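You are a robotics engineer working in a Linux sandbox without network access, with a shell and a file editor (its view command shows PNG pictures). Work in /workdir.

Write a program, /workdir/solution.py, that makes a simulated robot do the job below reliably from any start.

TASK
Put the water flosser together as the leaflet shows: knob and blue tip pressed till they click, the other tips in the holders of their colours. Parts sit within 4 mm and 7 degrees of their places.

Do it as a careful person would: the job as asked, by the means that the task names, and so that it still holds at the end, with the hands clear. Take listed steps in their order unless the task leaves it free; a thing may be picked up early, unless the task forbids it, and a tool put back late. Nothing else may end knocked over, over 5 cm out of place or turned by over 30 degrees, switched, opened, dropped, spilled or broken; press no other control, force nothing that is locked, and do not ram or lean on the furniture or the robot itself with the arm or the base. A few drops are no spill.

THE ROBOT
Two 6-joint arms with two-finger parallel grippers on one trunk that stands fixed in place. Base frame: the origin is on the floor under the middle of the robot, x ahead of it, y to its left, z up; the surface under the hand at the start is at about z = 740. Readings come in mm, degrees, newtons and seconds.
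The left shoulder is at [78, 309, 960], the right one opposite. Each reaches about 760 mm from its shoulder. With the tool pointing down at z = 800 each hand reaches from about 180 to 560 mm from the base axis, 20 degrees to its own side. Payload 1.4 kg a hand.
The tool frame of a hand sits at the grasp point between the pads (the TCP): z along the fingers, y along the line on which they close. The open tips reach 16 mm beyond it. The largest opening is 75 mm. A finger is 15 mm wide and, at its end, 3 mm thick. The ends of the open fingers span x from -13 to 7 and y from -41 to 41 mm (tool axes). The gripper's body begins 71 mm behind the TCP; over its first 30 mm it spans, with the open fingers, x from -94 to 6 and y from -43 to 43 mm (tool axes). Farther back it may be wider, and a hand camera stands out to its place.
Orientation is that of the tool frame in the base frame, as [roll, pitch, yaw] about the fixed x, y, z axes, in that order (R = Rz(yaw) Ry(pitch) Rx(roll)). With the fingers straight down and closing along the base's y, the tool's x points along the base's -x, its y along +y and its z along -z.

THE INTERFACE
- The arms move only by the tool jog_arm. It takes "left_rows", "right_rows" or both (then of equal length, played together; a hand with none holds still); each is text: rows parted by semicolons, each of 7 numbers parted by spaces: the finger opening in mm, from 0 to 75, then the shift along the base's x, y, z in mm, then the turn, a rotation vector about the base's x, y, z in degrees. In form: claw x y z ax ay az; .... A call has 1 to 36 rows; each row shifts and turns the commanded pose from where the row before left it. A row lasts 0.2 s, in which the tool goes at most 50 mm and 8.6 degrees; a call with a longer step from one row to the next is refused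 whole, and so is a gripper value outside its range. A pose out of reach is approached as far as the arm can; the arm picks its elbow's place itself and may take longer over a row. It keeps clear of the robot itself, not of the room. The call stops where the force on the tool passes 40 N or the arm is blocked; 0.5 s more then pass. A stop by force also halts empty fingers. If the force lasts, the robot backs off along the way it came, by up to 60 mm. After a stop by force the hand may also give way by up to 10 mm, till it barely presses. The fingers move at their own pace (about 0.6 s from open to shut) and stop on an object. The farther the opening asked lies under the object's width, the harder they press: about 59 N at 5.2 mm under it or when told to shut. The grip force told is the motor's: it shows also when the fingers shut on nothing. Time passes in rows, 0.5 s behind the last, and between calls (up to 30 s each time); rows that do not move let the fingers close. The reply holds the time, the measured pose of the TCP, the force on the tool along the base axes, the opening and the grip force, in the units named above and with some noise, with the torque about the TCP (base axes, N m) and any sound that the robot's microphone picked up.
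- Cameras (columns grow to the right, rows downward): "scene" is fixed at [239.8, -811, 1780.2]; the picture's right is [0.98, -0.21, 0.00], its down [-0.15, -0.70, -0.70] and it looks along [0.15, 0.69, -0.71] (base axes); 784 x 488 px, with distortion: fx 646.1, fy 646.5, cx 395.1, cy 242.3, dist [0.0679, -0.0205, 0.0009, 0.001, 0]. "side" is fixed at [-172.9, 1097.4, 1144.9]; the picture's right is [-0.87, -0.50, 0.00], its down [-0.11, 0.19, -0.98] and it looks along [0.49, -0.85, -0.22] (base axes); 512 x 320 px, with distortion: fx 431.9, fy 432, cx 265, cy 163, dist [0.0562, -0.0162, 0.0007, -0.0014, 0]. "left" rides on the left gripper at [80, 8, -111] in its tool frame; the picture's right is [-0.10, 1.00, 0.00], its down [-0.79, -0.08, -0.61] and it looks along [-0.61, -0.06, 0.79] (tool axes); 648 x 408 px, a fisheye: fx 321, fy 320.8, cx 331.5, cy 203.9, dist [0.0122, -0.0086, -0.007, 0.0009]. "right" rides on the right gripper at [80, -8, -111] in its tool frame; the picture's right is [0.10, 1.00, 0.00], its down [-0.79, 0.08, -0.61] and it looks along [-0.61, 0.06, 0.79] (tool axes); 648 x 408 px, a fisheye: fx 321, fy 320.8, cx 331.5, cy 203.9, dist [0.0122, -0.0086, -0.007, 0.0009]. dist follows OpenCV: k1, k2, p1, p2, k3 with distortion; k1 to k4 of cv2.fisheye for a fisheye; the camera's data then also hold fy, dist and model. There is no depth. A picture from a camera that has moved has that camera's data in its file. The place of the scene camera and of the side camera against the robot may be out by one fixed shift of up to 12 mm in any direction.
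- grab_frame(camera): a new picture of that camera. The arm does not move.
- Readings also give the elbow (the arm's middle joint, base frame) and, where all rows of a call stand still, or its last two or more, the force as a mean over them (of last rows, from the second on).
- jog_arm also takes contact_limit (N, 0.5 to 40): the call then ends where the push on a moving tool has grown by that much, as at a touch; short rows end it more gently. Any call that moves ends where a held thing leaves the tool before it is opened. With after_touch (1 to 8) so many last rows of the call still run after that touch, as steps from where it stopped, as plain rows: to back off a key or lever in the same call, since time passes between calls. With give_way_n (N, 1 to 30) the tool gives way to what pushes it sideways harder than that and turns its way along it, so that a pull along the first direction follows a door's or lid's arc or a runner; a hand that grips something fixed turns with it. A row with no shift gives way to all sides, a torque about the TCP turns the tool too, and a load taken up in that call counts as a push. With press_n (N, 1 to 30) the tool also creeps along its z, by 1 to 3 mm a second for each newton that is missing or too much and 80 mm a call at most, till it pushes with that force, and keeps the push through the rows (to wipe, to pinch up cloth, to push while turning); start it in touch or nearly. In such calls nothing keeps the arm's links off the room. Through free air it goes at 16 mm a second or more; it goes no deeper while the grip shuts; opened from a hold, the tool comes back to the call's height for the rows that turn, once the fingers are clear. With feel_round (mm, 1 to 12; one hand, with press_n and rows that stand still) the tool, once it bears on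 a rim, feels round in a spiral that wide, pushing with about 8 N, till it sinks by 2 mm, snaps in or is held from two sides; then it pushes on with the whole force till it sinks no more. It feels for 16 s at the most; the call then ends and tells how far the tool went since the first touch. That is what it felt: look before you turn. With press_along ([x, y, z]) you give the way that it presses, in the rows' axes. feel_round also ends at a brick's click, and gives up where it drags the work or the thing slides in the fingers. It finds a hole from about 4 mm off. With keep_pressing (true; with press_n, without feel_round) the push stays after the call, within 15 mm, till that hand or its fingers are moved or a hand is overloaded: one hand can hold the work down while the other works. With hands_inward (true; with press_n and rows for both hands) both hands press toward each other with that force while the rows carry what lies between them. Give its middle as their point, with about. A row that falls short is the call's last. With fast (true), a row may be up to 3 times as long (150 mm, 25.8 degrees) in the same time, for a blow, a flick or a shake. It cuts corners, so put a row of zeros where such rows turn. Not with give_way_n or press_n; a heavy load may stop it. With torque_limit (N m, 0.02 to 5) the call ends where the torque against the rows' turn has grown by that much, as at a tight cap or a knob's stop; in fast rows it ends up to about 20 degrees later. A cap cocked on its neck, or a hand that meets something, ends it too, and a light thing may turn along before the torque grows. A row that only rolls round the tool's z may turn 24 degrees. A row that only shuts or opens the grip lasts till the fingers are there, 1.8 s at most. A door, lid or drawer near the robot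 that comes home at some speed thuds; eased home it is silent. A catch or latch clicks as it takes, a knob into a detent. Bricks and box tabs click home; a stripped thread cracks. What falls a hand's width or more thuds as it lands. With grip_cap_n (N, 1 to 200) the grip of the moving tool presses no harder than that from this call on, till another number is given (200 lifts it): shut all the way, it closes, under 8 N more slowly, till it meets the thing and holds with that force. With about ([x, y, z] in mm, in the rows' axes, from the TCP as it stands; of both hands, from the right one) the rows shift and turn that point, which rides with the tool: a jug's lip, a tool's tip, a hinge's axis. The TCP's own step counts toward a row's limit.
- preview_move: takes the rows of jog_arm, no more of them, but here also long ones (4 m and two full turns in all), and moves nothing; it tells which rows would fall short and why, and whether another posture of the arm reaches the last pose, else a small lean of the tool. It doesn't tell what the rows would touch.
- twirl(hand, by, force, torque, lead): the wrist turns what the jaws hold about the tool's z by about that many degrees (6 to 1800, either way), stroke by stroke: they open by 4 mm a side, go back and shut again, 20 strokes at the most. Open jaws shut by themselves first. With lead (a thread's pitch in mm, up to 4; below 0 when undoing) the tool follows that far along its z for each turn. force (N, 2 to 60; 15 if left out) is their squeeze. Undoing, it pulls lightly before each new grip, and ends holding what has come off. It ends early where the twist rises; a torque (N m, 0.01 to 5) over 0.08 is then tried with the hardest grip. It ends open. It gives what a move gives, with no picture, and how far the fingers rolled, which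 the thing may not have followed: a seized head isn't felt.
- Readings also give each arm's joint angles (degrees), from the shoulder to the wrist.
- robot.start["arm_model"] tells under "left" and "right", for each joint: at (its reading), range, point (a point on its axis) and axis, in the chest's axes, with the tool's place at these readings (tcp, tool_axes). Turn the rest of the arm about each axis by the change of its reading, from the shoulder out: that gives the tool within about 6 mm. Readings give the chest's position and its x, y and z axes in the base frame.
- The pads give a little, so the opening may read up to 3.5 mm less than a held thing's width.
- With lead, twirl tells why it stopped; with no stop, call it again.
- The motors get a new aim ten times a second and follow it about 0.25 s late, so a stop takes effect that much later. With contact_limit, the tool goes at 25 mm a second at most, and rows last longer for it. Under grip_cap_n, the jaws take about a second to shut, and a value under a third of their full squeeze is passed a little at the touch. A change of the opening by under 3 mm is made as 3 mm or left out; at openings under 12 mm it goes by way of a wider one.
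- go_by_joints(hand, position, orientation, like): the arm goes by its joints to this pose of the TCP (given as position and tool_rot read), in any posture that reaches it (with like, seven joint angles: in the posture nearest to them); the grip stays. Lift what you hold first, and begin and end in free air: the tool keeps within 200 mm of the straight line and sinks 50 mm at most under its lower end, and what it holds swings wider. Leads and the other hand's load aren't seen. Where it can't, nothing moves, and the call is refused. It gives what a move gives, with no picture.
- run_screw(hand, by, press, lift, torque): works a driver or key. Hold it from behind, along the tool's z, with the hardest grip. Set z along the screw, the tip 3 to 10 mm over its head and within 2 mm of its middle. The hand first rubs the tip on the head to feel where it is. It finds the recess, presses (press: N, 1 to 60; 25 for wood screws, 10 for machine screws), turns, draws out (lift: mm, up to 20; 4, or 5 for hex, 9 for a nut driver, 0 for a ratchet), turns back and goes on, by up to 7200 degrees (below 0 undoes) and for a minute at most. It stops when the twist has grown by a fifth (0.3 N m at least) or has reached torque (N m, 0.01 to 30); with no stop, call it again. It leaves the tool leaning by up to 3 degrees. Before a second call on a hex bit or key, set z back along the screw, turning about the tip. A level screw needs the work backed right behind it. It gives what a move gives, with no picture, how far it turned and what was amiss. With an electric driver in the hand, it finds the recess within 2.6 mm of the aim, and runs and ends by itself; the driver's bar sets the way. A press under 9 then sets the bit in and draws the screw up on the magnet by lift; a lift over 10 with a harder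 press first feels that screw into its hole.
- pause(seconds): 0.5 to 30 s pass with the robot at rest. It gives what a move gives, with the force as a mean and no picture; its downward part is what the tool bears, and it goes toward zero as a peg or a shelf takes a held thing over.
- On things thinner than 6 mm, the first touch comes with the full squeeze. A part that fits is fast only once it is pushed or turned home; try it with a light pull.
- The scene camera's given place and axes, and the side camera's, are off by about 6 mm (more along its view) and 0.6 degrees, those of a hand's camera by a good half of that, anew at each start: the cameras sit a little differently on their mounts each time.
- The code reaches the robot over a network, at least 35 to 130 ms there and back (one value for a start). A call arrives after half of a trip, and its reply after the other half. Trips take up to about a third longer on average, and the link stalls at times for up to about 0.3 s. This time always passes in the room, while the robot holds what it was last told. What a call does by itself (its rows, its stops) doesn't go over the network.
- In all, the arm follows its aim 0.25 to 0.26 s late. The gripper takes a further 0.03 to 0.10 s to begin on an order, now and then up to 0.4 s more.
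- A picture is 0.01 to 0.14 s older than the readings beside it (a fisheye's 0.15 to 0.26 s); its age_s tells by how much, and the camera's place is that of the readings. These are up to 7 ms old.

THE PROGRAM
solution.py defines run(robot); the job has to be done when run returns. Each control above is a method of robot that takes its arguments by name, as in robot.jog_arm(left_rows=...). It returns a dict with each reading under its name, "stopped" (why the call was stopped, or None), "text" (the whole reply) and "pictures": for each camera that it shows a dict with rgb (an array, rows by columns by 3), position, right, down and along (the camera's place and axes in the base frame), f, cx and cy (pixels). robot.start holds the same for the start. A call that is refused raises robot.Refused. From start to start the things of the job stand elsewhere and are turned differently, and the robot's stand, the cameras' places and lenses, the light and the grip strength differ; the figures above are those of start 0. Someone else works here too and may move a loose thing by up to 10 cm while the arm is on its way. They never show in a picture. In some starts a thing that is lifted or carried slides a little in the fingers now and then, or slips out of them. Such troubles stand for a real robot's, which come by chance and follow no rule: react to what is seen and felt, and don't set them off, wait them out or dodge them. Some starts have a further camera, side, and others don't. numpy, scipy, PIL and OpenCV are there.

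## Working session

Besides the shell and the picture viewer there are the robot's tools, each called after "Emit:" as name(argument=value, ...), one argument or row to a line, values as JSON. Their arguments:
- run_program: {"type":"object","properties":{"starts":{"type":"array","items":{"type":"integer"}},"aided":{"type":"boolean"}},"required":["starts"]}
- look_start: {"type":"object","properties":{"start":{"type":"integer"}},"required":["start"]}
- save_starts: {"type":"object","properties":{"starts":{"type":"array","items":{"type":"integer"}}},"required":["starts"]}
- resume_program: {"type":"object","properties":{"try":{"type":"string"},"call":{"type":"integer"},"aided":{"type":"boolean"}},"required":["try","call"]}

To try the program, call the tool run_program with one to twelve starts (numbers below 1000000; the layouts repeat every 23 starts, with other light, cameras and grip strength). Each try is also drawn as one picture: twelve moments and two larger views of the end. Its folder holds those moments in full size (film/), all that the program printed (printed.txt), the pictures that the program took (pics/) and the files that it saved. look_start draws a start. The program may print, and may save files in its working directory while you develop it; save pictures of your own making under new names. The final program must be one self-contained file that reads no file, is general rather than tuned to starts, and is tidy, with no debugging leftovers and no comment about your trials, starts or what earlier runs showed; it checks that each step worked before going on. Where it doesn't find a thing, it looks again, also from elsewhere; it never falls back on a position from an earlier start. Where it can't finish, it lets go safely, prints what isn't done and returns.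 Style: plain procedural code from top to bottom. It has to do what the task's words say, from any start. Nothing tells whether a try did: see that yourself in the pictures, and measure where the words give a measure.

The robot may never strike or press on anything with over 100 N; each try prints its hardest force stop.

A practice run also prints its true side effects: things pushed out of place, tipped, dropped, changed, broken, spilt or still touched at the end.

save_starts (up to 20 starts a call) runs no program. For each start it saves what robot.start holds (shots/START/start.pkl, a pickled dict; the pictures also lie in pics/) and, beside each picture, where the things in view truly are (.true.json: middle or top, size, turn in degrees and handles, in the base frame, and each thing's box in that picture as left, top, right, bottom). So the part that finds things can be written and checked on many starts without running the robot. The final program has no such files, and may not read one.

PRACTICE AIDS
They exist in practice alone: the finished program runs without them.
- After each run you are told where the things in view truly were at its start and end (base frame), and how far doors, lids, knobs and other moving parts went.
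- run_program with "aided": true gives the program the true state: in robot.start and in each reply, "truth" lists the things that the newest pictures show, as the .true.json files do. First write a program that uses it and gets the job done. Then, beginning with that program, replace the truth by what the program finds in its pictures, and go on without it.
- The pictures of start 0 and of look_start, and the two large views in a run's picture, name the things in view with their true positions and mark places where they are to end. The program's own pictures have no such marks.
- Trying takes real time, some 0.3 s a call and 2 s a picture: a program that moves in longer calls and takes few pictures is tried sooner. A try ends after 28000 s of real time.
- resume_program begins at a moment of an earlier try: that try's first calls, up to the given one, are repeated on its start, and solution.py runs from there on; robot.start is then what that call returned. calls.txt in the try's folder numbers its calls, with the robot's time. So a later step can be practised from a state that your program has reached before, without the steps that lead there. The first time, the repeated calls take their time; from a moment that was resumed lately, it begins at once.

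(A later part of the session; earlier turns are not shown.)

View /workdir/pics/m.png

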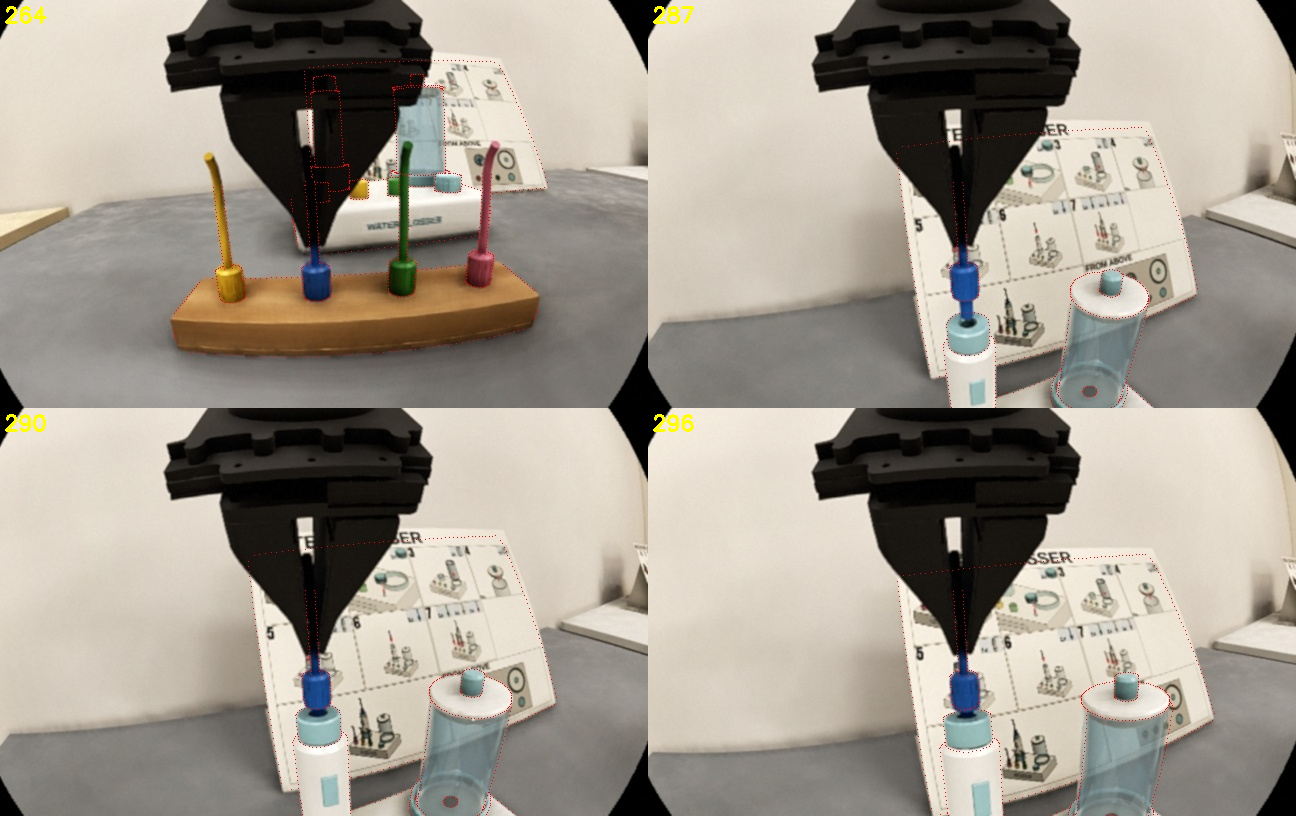

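```bash
cd /workdir && wc -l src/*.py dev/*.py && cat src/a_core.py
```

```text
   355 src/a_core.py
   386 src/b_vision.py
   163 src/c_plan.py
   173 src/d_move.py
   166 src/e_task.py
    56 dev/cal1.py
    67 dev/cal2.py
    44 dev/cal3.py
    30 dev/e1.py
    50 dev/e2.py
    30 dev/e3.py
    26 dev/e4.py
    11 dev/geo.py
    16 dev/hv.py
    41 dev/kin0.py
     8 dev/lib.py
     9 dev/mont.py
     6 dev/ov.py
    41 dev/t_col.py
    15 dev/t_det.py
    13 dev/t_fr.py
    17 dev/t_k.py
    15 dev/t_leaf.py
     7 dev/t_plan.py
    21 dev/t_trk.py
    84 dev/tail.py
    51 dev/tools.py
    17 dev/top.py
     6 dev/truthlib.py
    85 dev/vis0.py
  2009 total
"""Put the water flosser together.

The places of the parts and the errors of arms and cameras are held in one Kalman filter, which is fed
by fitting the parts' outlines to pictures. Grips and paths are searched against a collision model.
Lengths are in mm, angles in degrees, poses are 4 x 4 frames.
"""
import copy
import itertools

import cv2
import numpy as np
from scipy.spatial.transform import Rotation

RAD = np.pi / 180
TABLE = 740.0
HANDS = ('left', 'right')
TIPS = ('blue', 'green', 'yellow', 'pink')


# ---------------------------------------------------------------- frames

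def shift(x=0.0, y=0.0, z=0.0):
    p = np.stack(np.broadcast_arrays(x, y, z), -1)
    T = np.tile(np.eye(4), p.shape[:-1] + (1, 1))
    T[..., :3, 3] = p
    return T


def turn(axis, angle):
    a = np.asarray(angle) * RAD
    i, j = ((1, 2), (2, 0), (0, 1))['xyz'.index(axis)]
    T = np.tile(np.eye(4), a.shape + (1, 1))
    T[..., i, i] = T[..., j, j] = np.cos(a)
    T[..., j, i], T[..., i, j] = np.sin(a), -np.sin(a)
    return T


def frame(position, axes):
    T = shift(*position)
    T[:3, :3] = Rotation.from_matrix(axes).as_matrix()
    return T


def inv(T):
    return np.linalg.inv(T)


def apply(T, points):
    return points @ np.swapaxes(T[..., :3, :3], -1, -2) + (T[..., None, :3, 3] if T.ndim > 2 else T[:3, 3])


def nudge(twist):
    return frame(twist[:3], Rotation.from_rotvec(twist[3:], degrees=True).as_matrix())


def twist_of(T):
    return np.r_[T[:3, 3], Rotation.from_matrix(T[:3, :3]).as_rotvec(degrees=True)]


def adjoint(T):
    """Carries a small twist in the axes of T over to the axes in which T is given."""
    A = np.zeros((6, 6))
    A[:3, :3] = A[3:, 3:] = T[:3, :3]
    A[:3, 3:] = np.cross(T[:3, 3], T[:3, :3].T).T * RAD
    return A


def length(v):
    return np.linalg.norm(v, axis=-1)


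def ramp(x, low, high):
    return np.clip((x - low) / (high - low), 0, 1)


def lean_of(T):
    return np.arccos(np.clip(T[2, 2], -1, 1)) / RAD


def yaw_of(T):
    return np.arctan2(T[1, 0], T[0, 0]) / RAD


def wrap(angle):
    return (angle + 180) % 360 - 180


# ---------------------------------------------------------------- arms

FOOT = {'left': shift(60, 300, 960), 'right': shift(60, -300, 960)}
SIDE = {'left': 1, 'right': -1}
UPPER_ARM, FOREARM, WRIST = 264.0, 252.2, 74.0
CHAIN = (('z', shift()), ('y', shift(20)), ('y', shift(z=UPPER_ARM)), ('y', shift(z=FOREARM)),
         ('x', shift(z=WRIST)), ('z', shift()))
TOOL = shift(44, 0, 166.3)
JOINT_LOW = np.array([-80, -45, 16, -68, -75, -110])
JOINT_HIGH = np.array([80, 105, 152, 96, 75, 110])


def links(foot, q):
    """The frames of the six joints and of the tool."""
    out = [foot]
    for i, (axis, offset) in enumerate(CHAIN):
        out.append(out[-1] @ offset @ turn(axis, q[..., i]))
    return out[1:] + [out[-1] @ TOOL]


def joints_for(foot, tool):
    """Inverse kinematics; nan where the pose is out of reach."""
    W = inv(foot) @ tool @ inv(TOOL)
    x, y, z = W[..., 0, 3], W[..., 1, 3], W[..., 2, 3]
    swing = np.arctan2(y, x) / RAD
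    M = turn('z', -swing) @ W
    pitch = np.arctan2(M[..., 0, 2], M[..., 2, 2]) % (2 * np.pi)
    side = np.arcsin(np.clip(-M[..., 1, 2], -1, 1))
    roll = np.arctan2(M[..., 1, 0], M[..., 1, 1])
    u, v = np.hypot(x, y) - 20 - WRIST * np.sin(pitch), z - WRIST * np.cos(pitch)
    with np.errstate(invalid='ignore'):
        elbow = np.arccos((u * u + v * v - UPPER_ARM ** 2 - FOREARM ** 2) / (2 * UPPER_ARM * FOREARM))
    shoulder = np.arctan2(u, v) - np.arctan2(FOREARM * np.sin(elbow), UPPER_ARM + FOREARM * np.cos(elbow))
    return np.stack([swing * RAD, shoulder, elbow, pitch - shoulder - elbow, side, roll], -1) / RAD


def joint_twists(frames):
    """Twist in the base frame for one degree of each joint, as columns."""
    return np.array([adjoint(T)[:, 3 + 'xyz'.index(axis)] for T, (axis, _) in zip(frames, CHAIN)]).T


def weight_moments(q):
    """Shape of the weight's moment on each joint."""
    upper, fore, wrist = np.sin(np.cumsum(q[..., 1:4], -1) * RAD).T
    side = np.sin(q[..., 4] * RAD) * np.cos(q[..., 1:4].sum(-1) * RAD).T
    return np.array([0 * side, .58 * upper + .33 * fore + .13 * wrist, .33 * fore + .13 * wrist,
                     .13 * wrist, -.06 * side, 0 * side]).T


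# ---------------------------------------------------------------- things

def disc(colour, z0, z1, radius, bore=0.0, x=0.0, y=0.0, blur=0.0):
    return dict(colour=colour, middle=np.array([x, y, (z0 + z1) / 2]),
                half=np.array([radius, radius, (z1 - z0) / 2]), round=True, bore=bore, blur=blur)


def brick(colour, z0, z1, wide, deep, fillet=0.01, x=0.0, y=0.0):
    return dict(colour=colour, middle=np.array([x, y, (z0 + z1) / 2]),
                half=np.array([wide, deep, z1 - z0]) / 2, round=False, fillet=fillet, blur=0.0)


HOLDERS = {'green': (0, -38), 'yellow': (-36, -38), 'pink': (-72, -38)}
SEAT, CUP, SHAFT = (52, 22), (-52, 22), (55, -38)
LEAFLET_LEAN = turn('x', -30.5)

# Solids of each thing in its own frame. Those without a colour only take up room.
SOLIDS = {
    'base': [*[disc(colour, 44, 59.1, 8.3, 0, *xy) for colour, xy in HOLDERS.items()],
             brick('white', 0, 44, 190, 125, 8), disc('teal', 44, 56, 33.4, 29.8, *SEAT),
             disc('teal', 44, 68, 19.9, 15.8, *CUP), disc('steel', 44, 53.3, 2.9, 0, *SHAFT)],
    'block': [brick('wood', 0, 20, 190, 50)],
    'leaflet': [brick('white', 0, 297, 420, 2), brick(None, 0, 260, 420, 120, y=60)],
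    'tank': [disc('teal', 2, 104.6, 28, blur=.9), disc('steel', 3.2, 4.4, 6), disc(None, 0, 105, 29)],
    'wand': [disc('teal', 105.4, 119, 11.8), disc('white', 0, 103, 15)],
    'lid': [disc('teal', 11.4, 24.5, 7.6), disc('white', 9.4, 10.4, 28.7), disc(None, 0, 11, 29)],
    'knob': [disc('teal', .3, 15.3, 13.1, blur=.25)],
    **{tip: [disc(tip, 14.4, 30, 7.1), disc(tip, 30, 75, 2.25), disc(None, 0, 14, 3.5), disc(None, 75, 83, 4),
             *[disc(None, 83, 91, 3, y=y) for y in (-8, -3, 3, 8)]] for tip in TIPS},
}
THINGS = tuple(SOLIDS)


# ---------------------------------------------------------------- the filter

NODES = THINGS + ('scene', 'left foot', 'right foot', 'left camera', 'right camera')
ARM_TERMS = tuple(f'{hand} {term}' for hand in HANDS for term in ('offset', 'sag', 'wobble'))
SLOT = {name: slice(6 * i, 6 * i + 6) for i, name in enumerate(NODES + ARM_TERMS)}
WOBBLE = np.array([.15, .15, .15, .25, .25, .25])

cov = np.zeros((6 * len(SLOT), 6 * len(SLOT)))
parent = {}     # node -> the node that carries it, None for the room
rest = {}       # node -> its frame in that of its parent
error = {term: np.zeros(6) for term in ARM_TERMS}
read = {}       # hand -> joint angles as read
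opening = {}    # hand -> width between the fingers
missing = set()     # things that weren't where they should have shown
FILTER = (cov, parent, rest, error, missing)


def restore(saved):
    saved = copy.deepcopy(saved)
    cov[:] = saved[0]
    for live, old in zip(FILTER[1:], saved[1:]):
        live.clear()
        live.update(old)


def bend(hand, q):
    """True joint angles less those read."""
    return error[hand + ' offset'] + error[hand + ' wobble'] + error[hand + ' sag'] * weight_moments(q)


def true_links(hand, q=None):
    q = read[hand] if q is None else q
    return links(rest[hand + ' foot'], q + bend(hand, q))


def joints_to(hand, tool):
    """The readings at which the tool truly has this pose."""
    q = joints_for(rest[hand + ' foot'], tool)
    return q - bend(hand, q)


def pose(node):
    if node is None:
        return np.eye(4)
    return true_links(node)[-1] if node in HANDS else pose(parent[node]) @ rest[node]


def sensitivity(node):
    """Twist of the node in the base frame for a unit of each state."""
    if node is None:
        return np.zeros((6, len(cov)))
    if node in HANDS:
        J, twists = sensitivity(node + ' foot'), joint_twists(true_links(node))
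        J[:, SLOT[node + ' offset']] = J[:, SLOT[node + ' wobble']] = twists
        J[:, SLOT[node + ' sag']] = twists * weight_moments(read[node])
        return J
    J = sensitivity(parent[node])
    J[:, SLOT[node]] = adjoint(pose(node))
    return J


def relative(node, other):
    """Twist of the node against the other, in the node's own axes, for a unit of each state."""
    return adjoint(inv(pose(node))) @ (sensitivity(node) - sensitivity(other))


def absorb(H, prior, twist, posterior):
    """Takes in that the twist H x, of the prior covariance, was found to have this mean and covariance."""
    gain = cov @ H.T @ np.linalg.inv(prior)
    step = gain @ twist
    cov[:] -= gain @ (prior - posterior) @ gain.T
    cov[:] = (cov + cov.T) / 2
    for node in rest:
        rest[node] = rest[node] @ nudge(step[SLOT[node]])
    for term in error:
        error[term] += step[SLOT[term]]


def loosen(node, sigma, axes=None):
    """Adds doubt about the node's pose, along and about the given axes (else the room's, at the node)."""
    T = pose(node)
    A = adjoint(inv(T) @ (shift(*T[:3, 3]) if axes is None else axes)) * sigma
    cov[SLOT[node], SLOT[node]] += A @ A.T


def forget(node):
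    cov[SLOT[node], :] = cov[:, SLOT[node]] = 0
    rest.pop(node, None)


def settle(node, carrier, local, sigma):
    """Starts the node afresh at this frame of its carrier."""
    forget(node)
    parent[node], rest[node] = carrier, local
    loosen(node, sigma)


def hand_over(node, carrier):
    """From now on the node rides with another carrier."""
    H, slot = relative(node, carrier), SLOT[node]
    rest[node], parent[node] = inv(pose(carrier)) @ pose(node), carrier
    cov[slot, :] = H @ cov
    cov[:, slot] = cov @ H.T


def spin(node, angle):
    """Turns the node's frame about its own z."""
    A, slot = adjoint(turn('z', -angle)), SLOT[node]
    rest[node] = rest[node] @ turn('z', angle)
    cov[slot, :] = A @ cov[slot, :]
    cov[:, slot] = cov[:, slot] @ A.T


def note_joints(hand, q):
    """Takes new joint readings; the arm's unexplained error wanders as it moves."""
    travel = np.abs(q - read.get(hand, q))
    keep = np.exp(-travel.max() / 40) * np.where(travel > .08, .97, 1)
    slot = SLOT[hand + ' wobble']
    error[hand + ' wobble'] *= keep
    cov[slot, :] *= keep[:, None]
    cov[:, slot] *= keep
    cov[slot, slot] += np.diag(WOBBLE ** 2 * (1 - keep ** 2))
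    read[hand] = q


def tool_as_read(reply, hand):
    axes = Rotation.from_euler('xyz', reply[hand + '_tool_rot'], degrees=True).as_matrix()
    return frame(reply[hand + '_position'], axes)


def camera_as_read(picture):
    return frame(picture['position'], np.array([picture['right'], picture['down'], picture['along']]).T)


def start_filter(start):
    settle('scene', None, camera_as_read(start['pictures']['scene']), [8, 8, 8, .6, .6, .6])
    for hand in HANDS:
        tool = tool_as_read(start, hand)
        for term, sigma in (('offset', [.7, .9, .9, 2, 1.5, 2]), ('sag', [0, .7, 1, 2, 2, 0]), ('wobble', WOBBLE)):
            slot = SLOT[f'{hand} {term}']
            cov[slot, slot] = np.diag(np.square(sigma))
        note_joints(hand, joints_for(FOOT[hand], tool))
        opening[hand] = start[hand + '_grip_width']
        settle(hand + ' foot', None, FOOT[hand], [6, 6, 6, .7, .7, .7])
        settle(hand + ' camera', hand, inv(tool) @ camera_as_read(start['pictures'][hand]), [3, 3, 3.5, .4, .4, .4])


# ---------------------------------------------------------------- the robot's body, as balls

def ball_grid(xs, ys, zs, radius):
    return np.array([[x, y, z, radius] for x in xs for y in ys for z in zs], float)


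def finger_balls():
    """One finger, its pad at y = 0."""
    balls = []
    for z in (14.3, 10.5, 6, 0, -7, -16, -27, -39, -51):
        radius = np.interp(z, [-50, 14.3], [14, 1.7])
        far = np.interp(z, [-47, -38, -22, 0, 16], [-94, -60, -40, -20, -7]) + radius
        balls += [[x, radius, z, radius] for x in np.linspace(6 - radius, far, int((6 - far) / (radius + 3)) + 1)]
    return np.array(balls)


FINGER = finger_balls()
PALM = np.vstack([ball_grid(np.linspace(-83, -5, 6), np.linspace(-32, 32, 5), [-70], 12.5),
                  ball_grid([-44], [0], [-105, -130, -155, -180], 32), ball_grid([-44], [0], [-205, -240], 42),
                  ball_grid([-83], [0], [-95], 16), ball_grid([0, 20, 40, 60], [0], [-122], 12),
                  ball_grid([88], [-6, 6], [-120], 22)])
ARM_BALLS = {1: ball_grid([0], [0], np.linspace(0, UPPER_ARM, 6), 50),
             2: ball_grid([-20], [0], np.linspace(0, FOREARM, 7), 48),
             3: ball_grid([-45, -80], [0], [WRIST], 40)}


def hand_balls(width):
    finger = FINGER + [0, width / 2, 0, 0]
    return np.vstack([finger, finger * [1, -1, 1, 1], PALM])


def placed(T, balls):
    centres = apply(T, balls[:, :3])
    return np.concatenate([centres, np.broadcast_to(balls[:, 3:], centres.shape[:-1] + (1,))], -1)


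def body_balls(frames, width):
    return np.concatenate([placed(frames[-1], hand_balls(width))]
                          + [placed(frames[i], balls) for i, balls in ARM_BALLS.items()], -2)
```

```bash
cd /workdir && cat src/b_vision.py
```

```text
# ---------------------------------------------------------------- pictures

COLOURS = ('dark', 'white', 'steel', 'wood', 'teal') + TIPS
PICTURE_NOISE = np.diag(np.square([.1, .1, .1, .15, .15, .15]))
FINGERTIP = np.array([6.5, 1.2, 16])
table_tone = {}     # camera -> the table's colour in its last picture that showed enough of it


def project(picture, points):
    x, y, z = np.moveaxis(points, -1, 0)
    k = picture['dist']
    if picture['model'] == 'fisheye':
        r = np.hypot(x, y) + 1e-9
        t = np.minimum(np.arctan2(r, z), 1.5)
        s = t * t
        gain = t * (1 + s * (k[0] + s * (k[1] + s * (k[2] + s * k[3])))) / r
        a, b = x * gain, y * gain
    else:
        x, y = x / np.maximum(z, 1), y / np.maximum(z, 1)
        s = np.minimum(x * x + y * y, 1.5)
        gain = 1 + s * (k[0] + s * (k[1] + s * k[4]))
        a = x * gain + 2 * k[2] * x * y + k[3] * (s + 2 * x * x)
        b = y * gain + 2 * k[3] * x * y + k[2] * (s + 2 * y * y)
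    return np.stack([picture['cx'] + picture['f'] * a, picture['cy'] + picture['fy'] * b], -1)


def sample(image, pixels):
    flat = pixels.reshape(-1, 2).astype(np.float32)
    grid = np.pad(flat, ((0, 1024 - len(flat) % 1024), (0, 0))).reshape(-1, 1024, 2)
    values = cv2.remap(image, grid, None, cv2.INTER_LINEAR).reshape((-1,) + image.shape[2:])
    return values[:len(flat)].reshape(pixels.shape[:-1] + image.shape[2:])


def shade(view, colour, pixels):
    """How well the pixels match the colour; colour is an index into COLOURS, or an array of them."""
    height, width = view['rgb'].shape[:2]
    row = np.clip(pixels[..., 1], 0, height - 1) + height * np.asarray(colour)
    return sample(view['colours'], np.stack([np.clip(pixels[..., 0], 0, width - 1), row], -1))


def pixels_of(view, points):
    return project(view['picture'], apply(inv(pose(view['node'])), points))


def make_view(picture, camera):
    """Soft colour maps, measured against the table's own colour, and a mask of what the robot leaves free."""
    rgb = picture['rgb'].astype(np.float32)
    view = dict(picture=picture, node=camera if camera == 'scene' else camera + ' camera',
                rgb=cv2.GaussianBlur(rgb, (0, 0), .6))
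    log = np.log(cv2.GaussianBlur(rgb, (0, 0), .7) + 10)
    tones = np.dstack([log[..., 0] - log[..., 1], log[..., 2] - log[..., 1], log.mean(2)])
    free = cv2.erode((cv2.blur(rgb.max(2), (9, 9)) > 0).astype(np.float32), np.ones((9, 9)), borderValue=0)
    for hand in HANDS:
        balls = placed(inv(pose(view['node'])), body_balls(true_links(hand), opening[hand]))
        for ball in balls[(balls[:, 2] > 50) & (hand != camera)]:
            centre = project(picture, ball[:3]).astype(int)
            cv2.circle(free, centre.tolist(), int(picture['f'] * ball[3] / ball[2]) + 2, 0, -1)
    spots = np.mgrid[340:760:12, -450:500:12, TABLE:TABLE + 1].reshape(3, -1).T
    spots = pixels_of(view, spots[~hidden(view, spots, known(*missing))])
    table = sample(tones, spots[sample(free, spots) > .9])
    table = table[table[:, 2] > 4]
    if len(table) > 60:
        middling = np.abs(table[:, 2] - np.sort(table[:, 2])[len(table) // 2]) < .3
        table_tone[camera] = np.median(table[middling], 0)
    u, v, light = np.moveaxis(tones - table_tone.get(camera, np.median(tones, (0, 1))), 2, 0)
    grey = ramp(np.abs(u - .04), .14, .08) * ramp(np.abs(v + .05), .2, .12)
    maps = dict(dark=ramp(light, -.7, -1), steel=np.clip(1.5 - 3 * light, 0, 5),
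                white=grey * np.clip(2.5 * light + 6 * (u - v), 0, 2),
                wood=ramp(u, .1, .18) * ramp(-v, .2, .32) * ramp(u + .4 * v, -.08, 0),
                teal=ramp(-u, .04, .1) * ramp(v - .55 * u, -.03, .03) * ramp(v + .3 * u, .2, .1),
                blue=ramp(v - .2 * u, .15, .3) * ramp(u, .25, .1) * ramp(light, -.1, -.3),
                green=ramp(-v, .15, .3) * ramp(u + .1 * v, -.03, -.15),
                yellow=ramp(-v, .4, .6) * ramp(u, .03, .12) * ramp(u + .4 * v, .03, -.05),
                pink=ramp(u, .15, .3) * ramp(v + .3 * u, -.1, 0))
    black = ((maps['dark'] > .5) & (np.hypot(u, v) < .33)).astype(np.uint8)
    _, patches, stats, _ = cv2.connectedComponentsWithStats(cv2.morphologyEx(black, cv2.MORPH_OPEN, np.ones((3, 3))))
    black = (patches > 0) & (stats[patches, cv2.CC_STAT_AREA] > 900)
    view['free'] = free * (1 - cv2.dilate(black.astype(np.float32), np.ones((5, 5))))
    view['colours'] = np.vstack([maps[colour] for colour in COLOURS]).astype(np.float32)
    return view


def round_outline(solid, eye, step):
    """Points, tangents and outward directions of a round solid's edges, about its middle."""
    radius, _, half = solid['half']
    far, bearing = np.hypot(*eye[:2]), np.arctan2(eye[1], eye[0])
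    up, pieces = np.array([0, 0, 1.0]), []
    rims = [(radius, half, eye[2] < half, 1, 1), (radius, -half, eye[2] > -half, 1, -1)]
    if solid['bore']:
        rims += [(solid['bore'], half, True, -1, 1), (solid['bore'], -half, False, -1, 0)]
    for r, z, near, outward, upward in rims if radius > 2.5 else ():
        span = np.arccos(min(1, r / far))
        span = span if near else np.pi - span
        count = int(2 * span * r / step) + 2
        a = bearing + (0 if near else np.pi) + span * np.linspace(-1, 1, 2 * count + 1)[1::2]
        e = np.c_[np.cos(a), np.sin(a), 0 * a]
        pieces.append((r * e + z * up, np.cross(up, e), outward * e + upward * up))
    for side in (-1, 1) if far > radius else ():
        a = bearing + side * np.arccos(radius / far)
        e = np.array([np.cos(a), np.sin(a), 0])
        count = int(2 * half / step * far / length(eye)) + 1
        z = half * np.linspace(-1, 1, 2 * count + 1)[1::2]
        pieces.append((radius * e + np.outer(z, up), np.tile(up, (count, 1)), np.tile(e, (count, 1))))
    return pieces


def brick_outline(solid, eye, step):
    """The same for a brick with rounded edges."""
    fillet, core, pieces = solid['fillet'], solid['half'] - solid['fillet'], []
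    for i, a, b, side in itertools.product(range(3), (-1, 1), (-1, 1), (-1, 1)):
        along, signs = np.eye(3)[i], np.roll([0, a, b], i)
        sight = (eye - signs * core) * (1 - along)
        ratio = min(1, fillet / length(sight))
        sight = sight / length(sight)
        e = sight * ratio + side * np.cross(along, sight) * np.sqrt(1 - ratio ** 2)
        if (e * signs > 0).sum() == 2 and core[i] > 6:
            count = int(core[i] / step) + 1
            s = (core[i] - 5) * np.linspace(-1, 1, 2 * count + 1)[1::2]
            pieces.append((signs * core + fillet * e + np.outer(s, along), np.tile(along, (count, 1)),
                           np.tile(e, (count, 1))))
    return pieces


def hidden_by(solid, eye, points):
    """Whether the solid lies between the eye and the points; all in the frame of its thing."""
    origin, rays = eye - solid['middle'], points - eye
    rays = np.where(np.abs(rays) < 1e-9, 1e-9, rays)
    half = solid['half'] - (.1 if solid['round'] else .3 + .4 * solid['fillet'])
    a, b = (-half - origin) / rays, (half - origin) / rays
    enter = np.maximum(np.minimum(a, b).max(1), 0)
    leave = np.minimum(np.maximum(a, b).min(1), 1 - .7 / length(rays))
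    if not solid['round']:
        return enter < leave
    nearest = np.clip(-(rays[:, :2] @ origin[:2]) / (rays[:, :2] ** 2).sum(1), enter, leave)
    first, least, last = (length(origin[:2] + t[:, None] * rays[:, :2]) for t in (enter, nearest, leave))
    return (enter < leave) & (least < half[0] - .1) & (np.maximum(first, last) > solid['bore'] + .2)


def hidden(view, points, frames, colour=None):
    """Whether any of these things (or only their solids of one colour) hides the points."""
    eye, out = pose(view['node'])[:3, 3], np.zeros(len(points), bool)
    for name, T in frames.items():
        back = inv(T)
        local_eye, local = apply(back, eye), apply(back, points)
        for solid in SOLIDS[name]:
            if solid['colour'] and colour in (None, solid['colour']):
                out |= hidden_by(solid, local_eye, local)
    return out


def known(*left_out):
    return {name: pose(name) for name in THINGS if name in rest and name not in left_out}


def outline(view, name, T):
    """The edges that the thing would show at T, in its own frame."""
    eye = apply(inv(T), pose(view['node'])[:3, 3])
    step = max(1, 3 * length(eye) / view['picture']['f'])
    pieces = []
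    for i, solid in enumerate(SOLIDS[name]):
        edges = round_outline if solid['round'] else brick_outline
        for points, along, outward in edges(solid, eye - solid['middle'], step) if solid['colour'] else []:
            tags = np.tile([i, COLOURS.index(solid['colour'])], (len(points), 1))
            pieces.append((points + solid['middle'], along, outward, tags))
    points, along, outward, tags = (np.concatenate(part) for part in zip(*pieces))
    across = np.cross(along, points - eye)
    across *= (np.sign((across * outward).sum(1)) / length(across))[:, None]
    shown = ~hidden(view, apply(T, points), known(name, *missing) | ({} if name == 'tank' else {name: T}))
    return dict(points=points[shown], along=along[shown], across=across[shown],
                solid=tags[shown, 0], colour=tags[shown, 1])


def contrast(view, edges, T, moves, gap):
    """How much more of their colour lies inside the edges than outside, for each move of the thing."""
    pick = slice(None, None, len(edges['points']) // 120 + 1)
    points, across = edges['points'][pick], edges['across'][pick]
    inner, outer = (pixels_of(view, apply(T, points + s * gap * across) + moves[:, None]) for s in (-1, 1))
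    steps = shade(view, edges['colour'][pick], inner) - shade(view, edges['colour'][pick], outer)
    free = sample(view['free'], outer)
    return (steps * free).sum(1) / np.maximum(free.sum(1), .6 * len(points) + 1)


def seek(view, colour, pixels, normals, reach):
    """Distance along each normal to the edge at which its colour ends, and whether there is one."""
    s = np.arange(-int(2 * reach) - 7, int(2 * reach) + 8) / 2
    line = pixels[:, None] + s[:, None] * normals[:, None]
    match, rgb, rows = shade(view, colour[:, None], line), sample(view['rgb'], line), np.arange(len(line))
    drop = (match[:, 1:-11] + match[:, 3:-9] - match[:, 9:-3] - match[:, 11:-1]) / 2
    drop *= np.exp(-.35 * (s[6:-6] / reach) ** 2)
    i = drop.argmax(1) + 6
    slope = np.einsum('nsc,nc->ns', rgb[:, :-2] - rgb[:, 2:], rgb[rows, i - 4] - rgb[rows, i + 4])
    peak = slope[rows[:, None], i[:, None] + np.arange(-4, 3)].argmax(1)
    j = i - 4 + peak
    before, top, after = slope[rows, j - 1], slope[rows, j], slope[rows, j + 1]
    offset = s[j + 1] + .25 * (before - after) / np.minimum(before - 2 * top + after, -1e-6)
    offset = np.where((peak > 0) & (peak < 6), offset, s[i])
    free = sample(view['free'], pixels + offset[:, None] * normals)
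    return offset, (drop.max(1) > .35) & (free > .5)


def linearise(view, T, points, normals):
    """How far the points' pixels go along their normals for each part of a twist of their frame."""
    pixels = pixels_of(view, apply(T, points[:, None] + .01 * np.vstack([np.zeros(3), np.eye(3)])))
    gradient = np.einsum('nkc,nc->nk', pixels[:, 1:] - pixels[:, :1], normals) / .01
    return np.c_[gradient, np.cross(points, gradient) * RAD]


def fit(view, name, T, prior, twist, reaches):
    """Draws the thing's outline onto the picture's edges, starting from T moved by the twist."""
    count = len(SOLIDS[name])
    scale = view['picture']['f'] / length(T[:3, 3] - pose(view['node'])[:3, 3])
    noise = np.hypot(.3, [solid['blur'] * scale / 2 for solid in SOLIDS[name]])
    weight = np.diag(np.r_[np.zeros(6), noise ** -2])
    weight[:6, :6] = np.linalg.inv(prior)
    state = np.r_[twist, np.zeros(count)]
    for n, reach in enumerate(reaches):
        now = T @ nudge(state[:6])
        if n in (0, 2):
            edges = outline(view, name, now)
        points = edges['points']
        pixels = pixels_of(view, apply(now, points))
        tangents = pixels_of(view, apply(now, points + .1 * edges['along'])) - pixels
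        normals = tangents[:, ::-1] * [1, -1] / (length(tangents)[:, None] + 1e-12)
        outward = pixels_of(view, apply(now, points + .1 * edges['across'])) - pixels
        normals *= np.sign((outward * normals).sum(1))[:, None]
        offset, found = seek(view, edges['colour'], pixels, normals, reach)
        J = np.c_[linearise(view, now, points, normals), np.eye(count)[edges['solid']]]
        target = offset + J[:, :6] @ state[:6]
        share = found * np.minimum(1, 14 / (np.bincount(edges['solid'], found, count) + 1))[edges['solid']]
        sigma = np.maximum(noise[edges['solid']], reach / 8)
        for _ in range(4):
            w = share / (sigma ** 2 + ((target - J @ state) / 2.2) ** 2)
            posterior = np.linalg.inv(weight + J.T @ (w[:, None] * J))
            state = posterior @ (J.T @ (w * target))
    agree = found & (np.abs(target - J @ state) < 3.3 * sigma)
    due = agree | (sample(view['free'], pixels) > .5)
    inside = shade(view, edges['colour'], pixels - 1.5 * normals) > .4
    blends = inside & (shade(view, edges['colour'], pixels + 2 * normals) > .4)
    against = (due & ~agree & ~blends) * np.where(edges['colour'] == COLOURS.index('white'), .35, 1)
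    return dict(twist=state[:6], posterior=posterior[:6, :6], agree=agree.sum(), due=due.sum(), total=len(points),
                support=agree.sum() / max(1, agree.sum() + against.sum()),
                share=agree.sum() / max(1, due.sum(), .7 * len(points)),
                surprise=np.sqrt(state[:6] @ weight[:6, :6] @ state[:6]))


def middle_of(name):
    return np.mean([solid['middle'] for solid in SOLIDS[name] if solid['colour']], 0)


def match(view, name, T, prior):
    """The best fit of a thing that is near T, by a search across the line of sight where the doubt is wide."""
    middle = middle_of(name)
    sight = middle - apply(inv(T), pose(view['node'])[:3, 3])
    pixel = length(sight) / view['picture']['f']
    plane = np.linalg.svd(sight[None])[2][1:]
    A = plane @ adjoint(shift(*-middle))[:3]
    spread = A @ prior @ A.T
    doubt = np.sqrt(np.linalg.eigvalsh(spread)[1]) / pixel
    if doubt < 1.3:
        return fit(view, name, T, prior, np.zeros(6), (4, 3, 2))
    span = min(3.5 * doubt, 60)
    steps = np.mgrid[-1:1:41j, -1:1:41j].reshape(2, -1).T * span * pixel
    scores = contrast(view, outline(view, name, T), T, steps @ plane @ T[:3, :3].T, max(1.5, span / 16) * pixel)
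    best = steps[np.argmax(scores - .01 * (steps @ np.linalg.inv(spread) * steps).sum(1))]
    reaches = (10, 7, 5, 3, 2) if name in ('base', 'block', 'leaflet') else (5, 4, 3, 2)
    return fit(view, name, T, prior, prior @ A.T @ np.linalg.solve(spread, best), reaches)


def track(view, name, lenient=True):
    """Updates the thing from the view. Gives the share of its outline seen, or -1 where it should show and doesn't."""
    T = pose(name)
    edges = outline(view, name, T)
    if (sample(view['free'], pixels_of(view, apply(T, edges['points']))) > .5).sum() < 12:
        return 0
    H, noise = relative(name, view['node']), PICTURE_NOISE.copy()
    if name not in ('base', 'block', 'leaflet'):
        sight = middle_of(name) - apply(inv(T), pose(view['node'])[:3, 3])
        noise[:3, :3] += np.outer(sight, sight) * (.03 if parent[name] == parent[view['node']] is not None else .01) ** 2
    result = match(view, name, T, H @ cov @ H.T + noise)
    if lenient and (result['support'] < .6 or result['surprise'] > 6):
        pushed = [8, 8, .3, .3, .3, 6] if parent[name] is None and lean_of(T) < 10 else [4, 4, 6, 5, 5, 5]
        A = adjoint(inv(T) @ shift(*T[:3, 3])) * pushed
        second = match(view, name, T, H @ cov @ H.T + A @ A.T + noise)
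        if second['support'] > .75 and second['share'] > .45 and second['surprise'] < 5:
            loosen(name, pushed)
            result = second
    if result['support'] > .6 and result['agree'] >= max(10, .25 * result['due']) and result['surprise'] < 6:
        absorb(H, H @ cov @ H.T + noise, result['twist'], result['posterior'])
        missing.discard(name)
        return result['share']
    if result['due'] > max(16, .6 * result['total']) and result['support'] < .4:
        missing.add(name)
        return -1
    return 0


def check_fingers(view, hand):
    """Finds the ends of the open fingers in the hand's own picture, which tells how the camera sits."""
    T, H = pose(hand), relative(hand, view['node'])
    down, across = np.arange(-32, 32, .5), np.arange(-32, 32, .5)
    rows, offsets = [], []
    for side in (-1, 1):
        end = (FINGERTIP + [0, opening[hand] / 2, 0]) * [1, side, 1]
        pixel, root = pixels_of(view, apply(T, np.array([end, end - [4, 0, 10]])))
        axes = np.array([pixel - root, (pixel - root)[::-1] * [1, -1]]) / length(pixel - root)
        dark = shade(view, COLOURS.index('dark'), pixel + down[:, None, None] * axes[0] + across[:, None] * axes[1])
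        last = np.argmax(dark.sum(1) < 3)
        if last < 8 or dark[last + 4:last + 20].sum() > 3 or dark[last - 4].sum() > 24:
            return False
        offsets += [down[last], np.average(across, weights=dark[last - 4:last].sum(0))]
        rows.append(linearise(view, T, np.array([end, end]), axes))
    J, prior = np.vstack(rows), H @ cov @ H.T + PICTURE_NOISE
    posterior = np.linalg.inv(np.linalg.inv(prior) + J.T @ J / .7 ** 2)
    absorb(H, prior, posterior @ J.T @ offsets / .7 ** 2, posterior)
    return True


# How a thing may rest on the table, the yaws to try, the solids by whose colour it is looked for, the grid's step.
STANDING = [(shift(), [0])]
SEARCHES = {
    'base': ([(shift(), range(0, 360, 8))], (0, 1, 2), 4),
    'block': ([(shift(), range(0, 180, 6))], (0,), 5),
    'leaflet': ([(LEAFLET_LEAN, range(-114, -65, 4))], (0,), 12),
    'tank': (STANDING + [(shift(z=29) @ turn('y', 90), range(0, 180, 10))], (0,), 4),
    'wand': (STANDING + [(shift(z=15) @ turn('y', 90), range(0, 360, 6))], (0,), 3),
    'lid': (STANDING, (0,), 3),
    'knob': (STANDING + [(shift(z=13) @ turn('y', 90), range(0, 180, 20))], (0,), 3),
    **{tip: ([(shift(z=6.3), [0]), (shift(z=7) @ turn('y', 92), range(0, 360, 5))], (0,), 2) for tip in TIPS},
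}


def guesses(view, name, stances, anchors, step, area):
    """Poses at which the thing's outline suits the picture, best first."""
    grid = np.mgrid[area[0]:area[1]:step, area[2]:area[3]:step, 0:1].reshape(3, -1).T
    eye, others, out = pose(view['node'])[:3, 3], known(name, *missing), []
    for (stance, yaws), anchor in itertools.product(stances, anchors):
        solid = SOLIDS[name][anchor]
        spots = grid + [0, 0, TABLE + apply(stance, solid['middle'])[2]]
        pixels = pixels_of(view, spots)
        spots = spots[shade(view, COLOURS.index(solid['colour']), pixels) * sample(view['free'], pixels) > .5]
        spots = spots[~hidden(view, eye + 2 * (spots - eye), others, solid['colour'])]
        cells = np.unique(spots[:, :2] // (40 * step), axis=0, return_inverse=True)[1].ravel()
        for cell, yaw in itertools.product(np.unique(cells), yaws):
            group = spots[cells == cell]
            centre = group.mean(0)
            T = shift(*centre) @ turn('z', yaw) @ frame([0, 0, 0], stance[:3, :3]) @ shift(*-solid['middle'])
            edges = outline(view, name, T)
            if len(edges['points']) > 10:
                gap = max(.6 * step, 1.5 * length(centre - eye) / view['picture']['f'])
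                scores = contrast(view, edges, T, group - centre, gap)
                out.append((scores.max(), shift(*(group[scores.argmax()] - centre)) @ T))
    return [T for score, T in sorted(out, key=lambda guess: -guess[0]) if score > .15]


def try_place(views, name, T, sigma):
    """Supposes the thing at T and tells how far the views bear that out; nothing unless the first one does."""
    settle(name, None, T, sigma)
    score = track(views[0], name, False)
    if score < .35:
        return 0
    return score + sum(max(-.6, track(view, name, False)) for view in views[1:])


def search(views, name, fallen=False):
    """Looks for the thing all over the views, or near where it was, and takes the place that they bear out best."""
    stances, anchors, step = SEARCHES[name]
    area = np.array([180, 1000, -620, 620])
    if name in rest and not fallen:
        area = np.repeat(pose(name)[:2, 3], 2) + [-230, 230, -230, 230]
    before = best = copy.deepcopy(FILTER)
    top = .45
    for view in views:
        H = adjoint(inv(shift(500, 0, TABLE))) @ sensitivity(view['node'])
        far = step + np.sqrt(np.trace((H @ cov @ H.T)[:3, :3]))
        for T in guesses(view, name, stances if fallen else stances[:1], anchors, step, area)[:4]:
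            lean = .2 if name not in TIPS and lean_of(T) < 1 else 1.5
            score = try_place([view] + [v for v in views if v is not view], name, T, [far, far, .3, lean, lean, 6])
            if score > top:
                top, best = score, copy.deepcopy(FILTER)
            restore(before)
    restore(best)
    if best is not before:
        missing.discard(name)
    return best is not before
```

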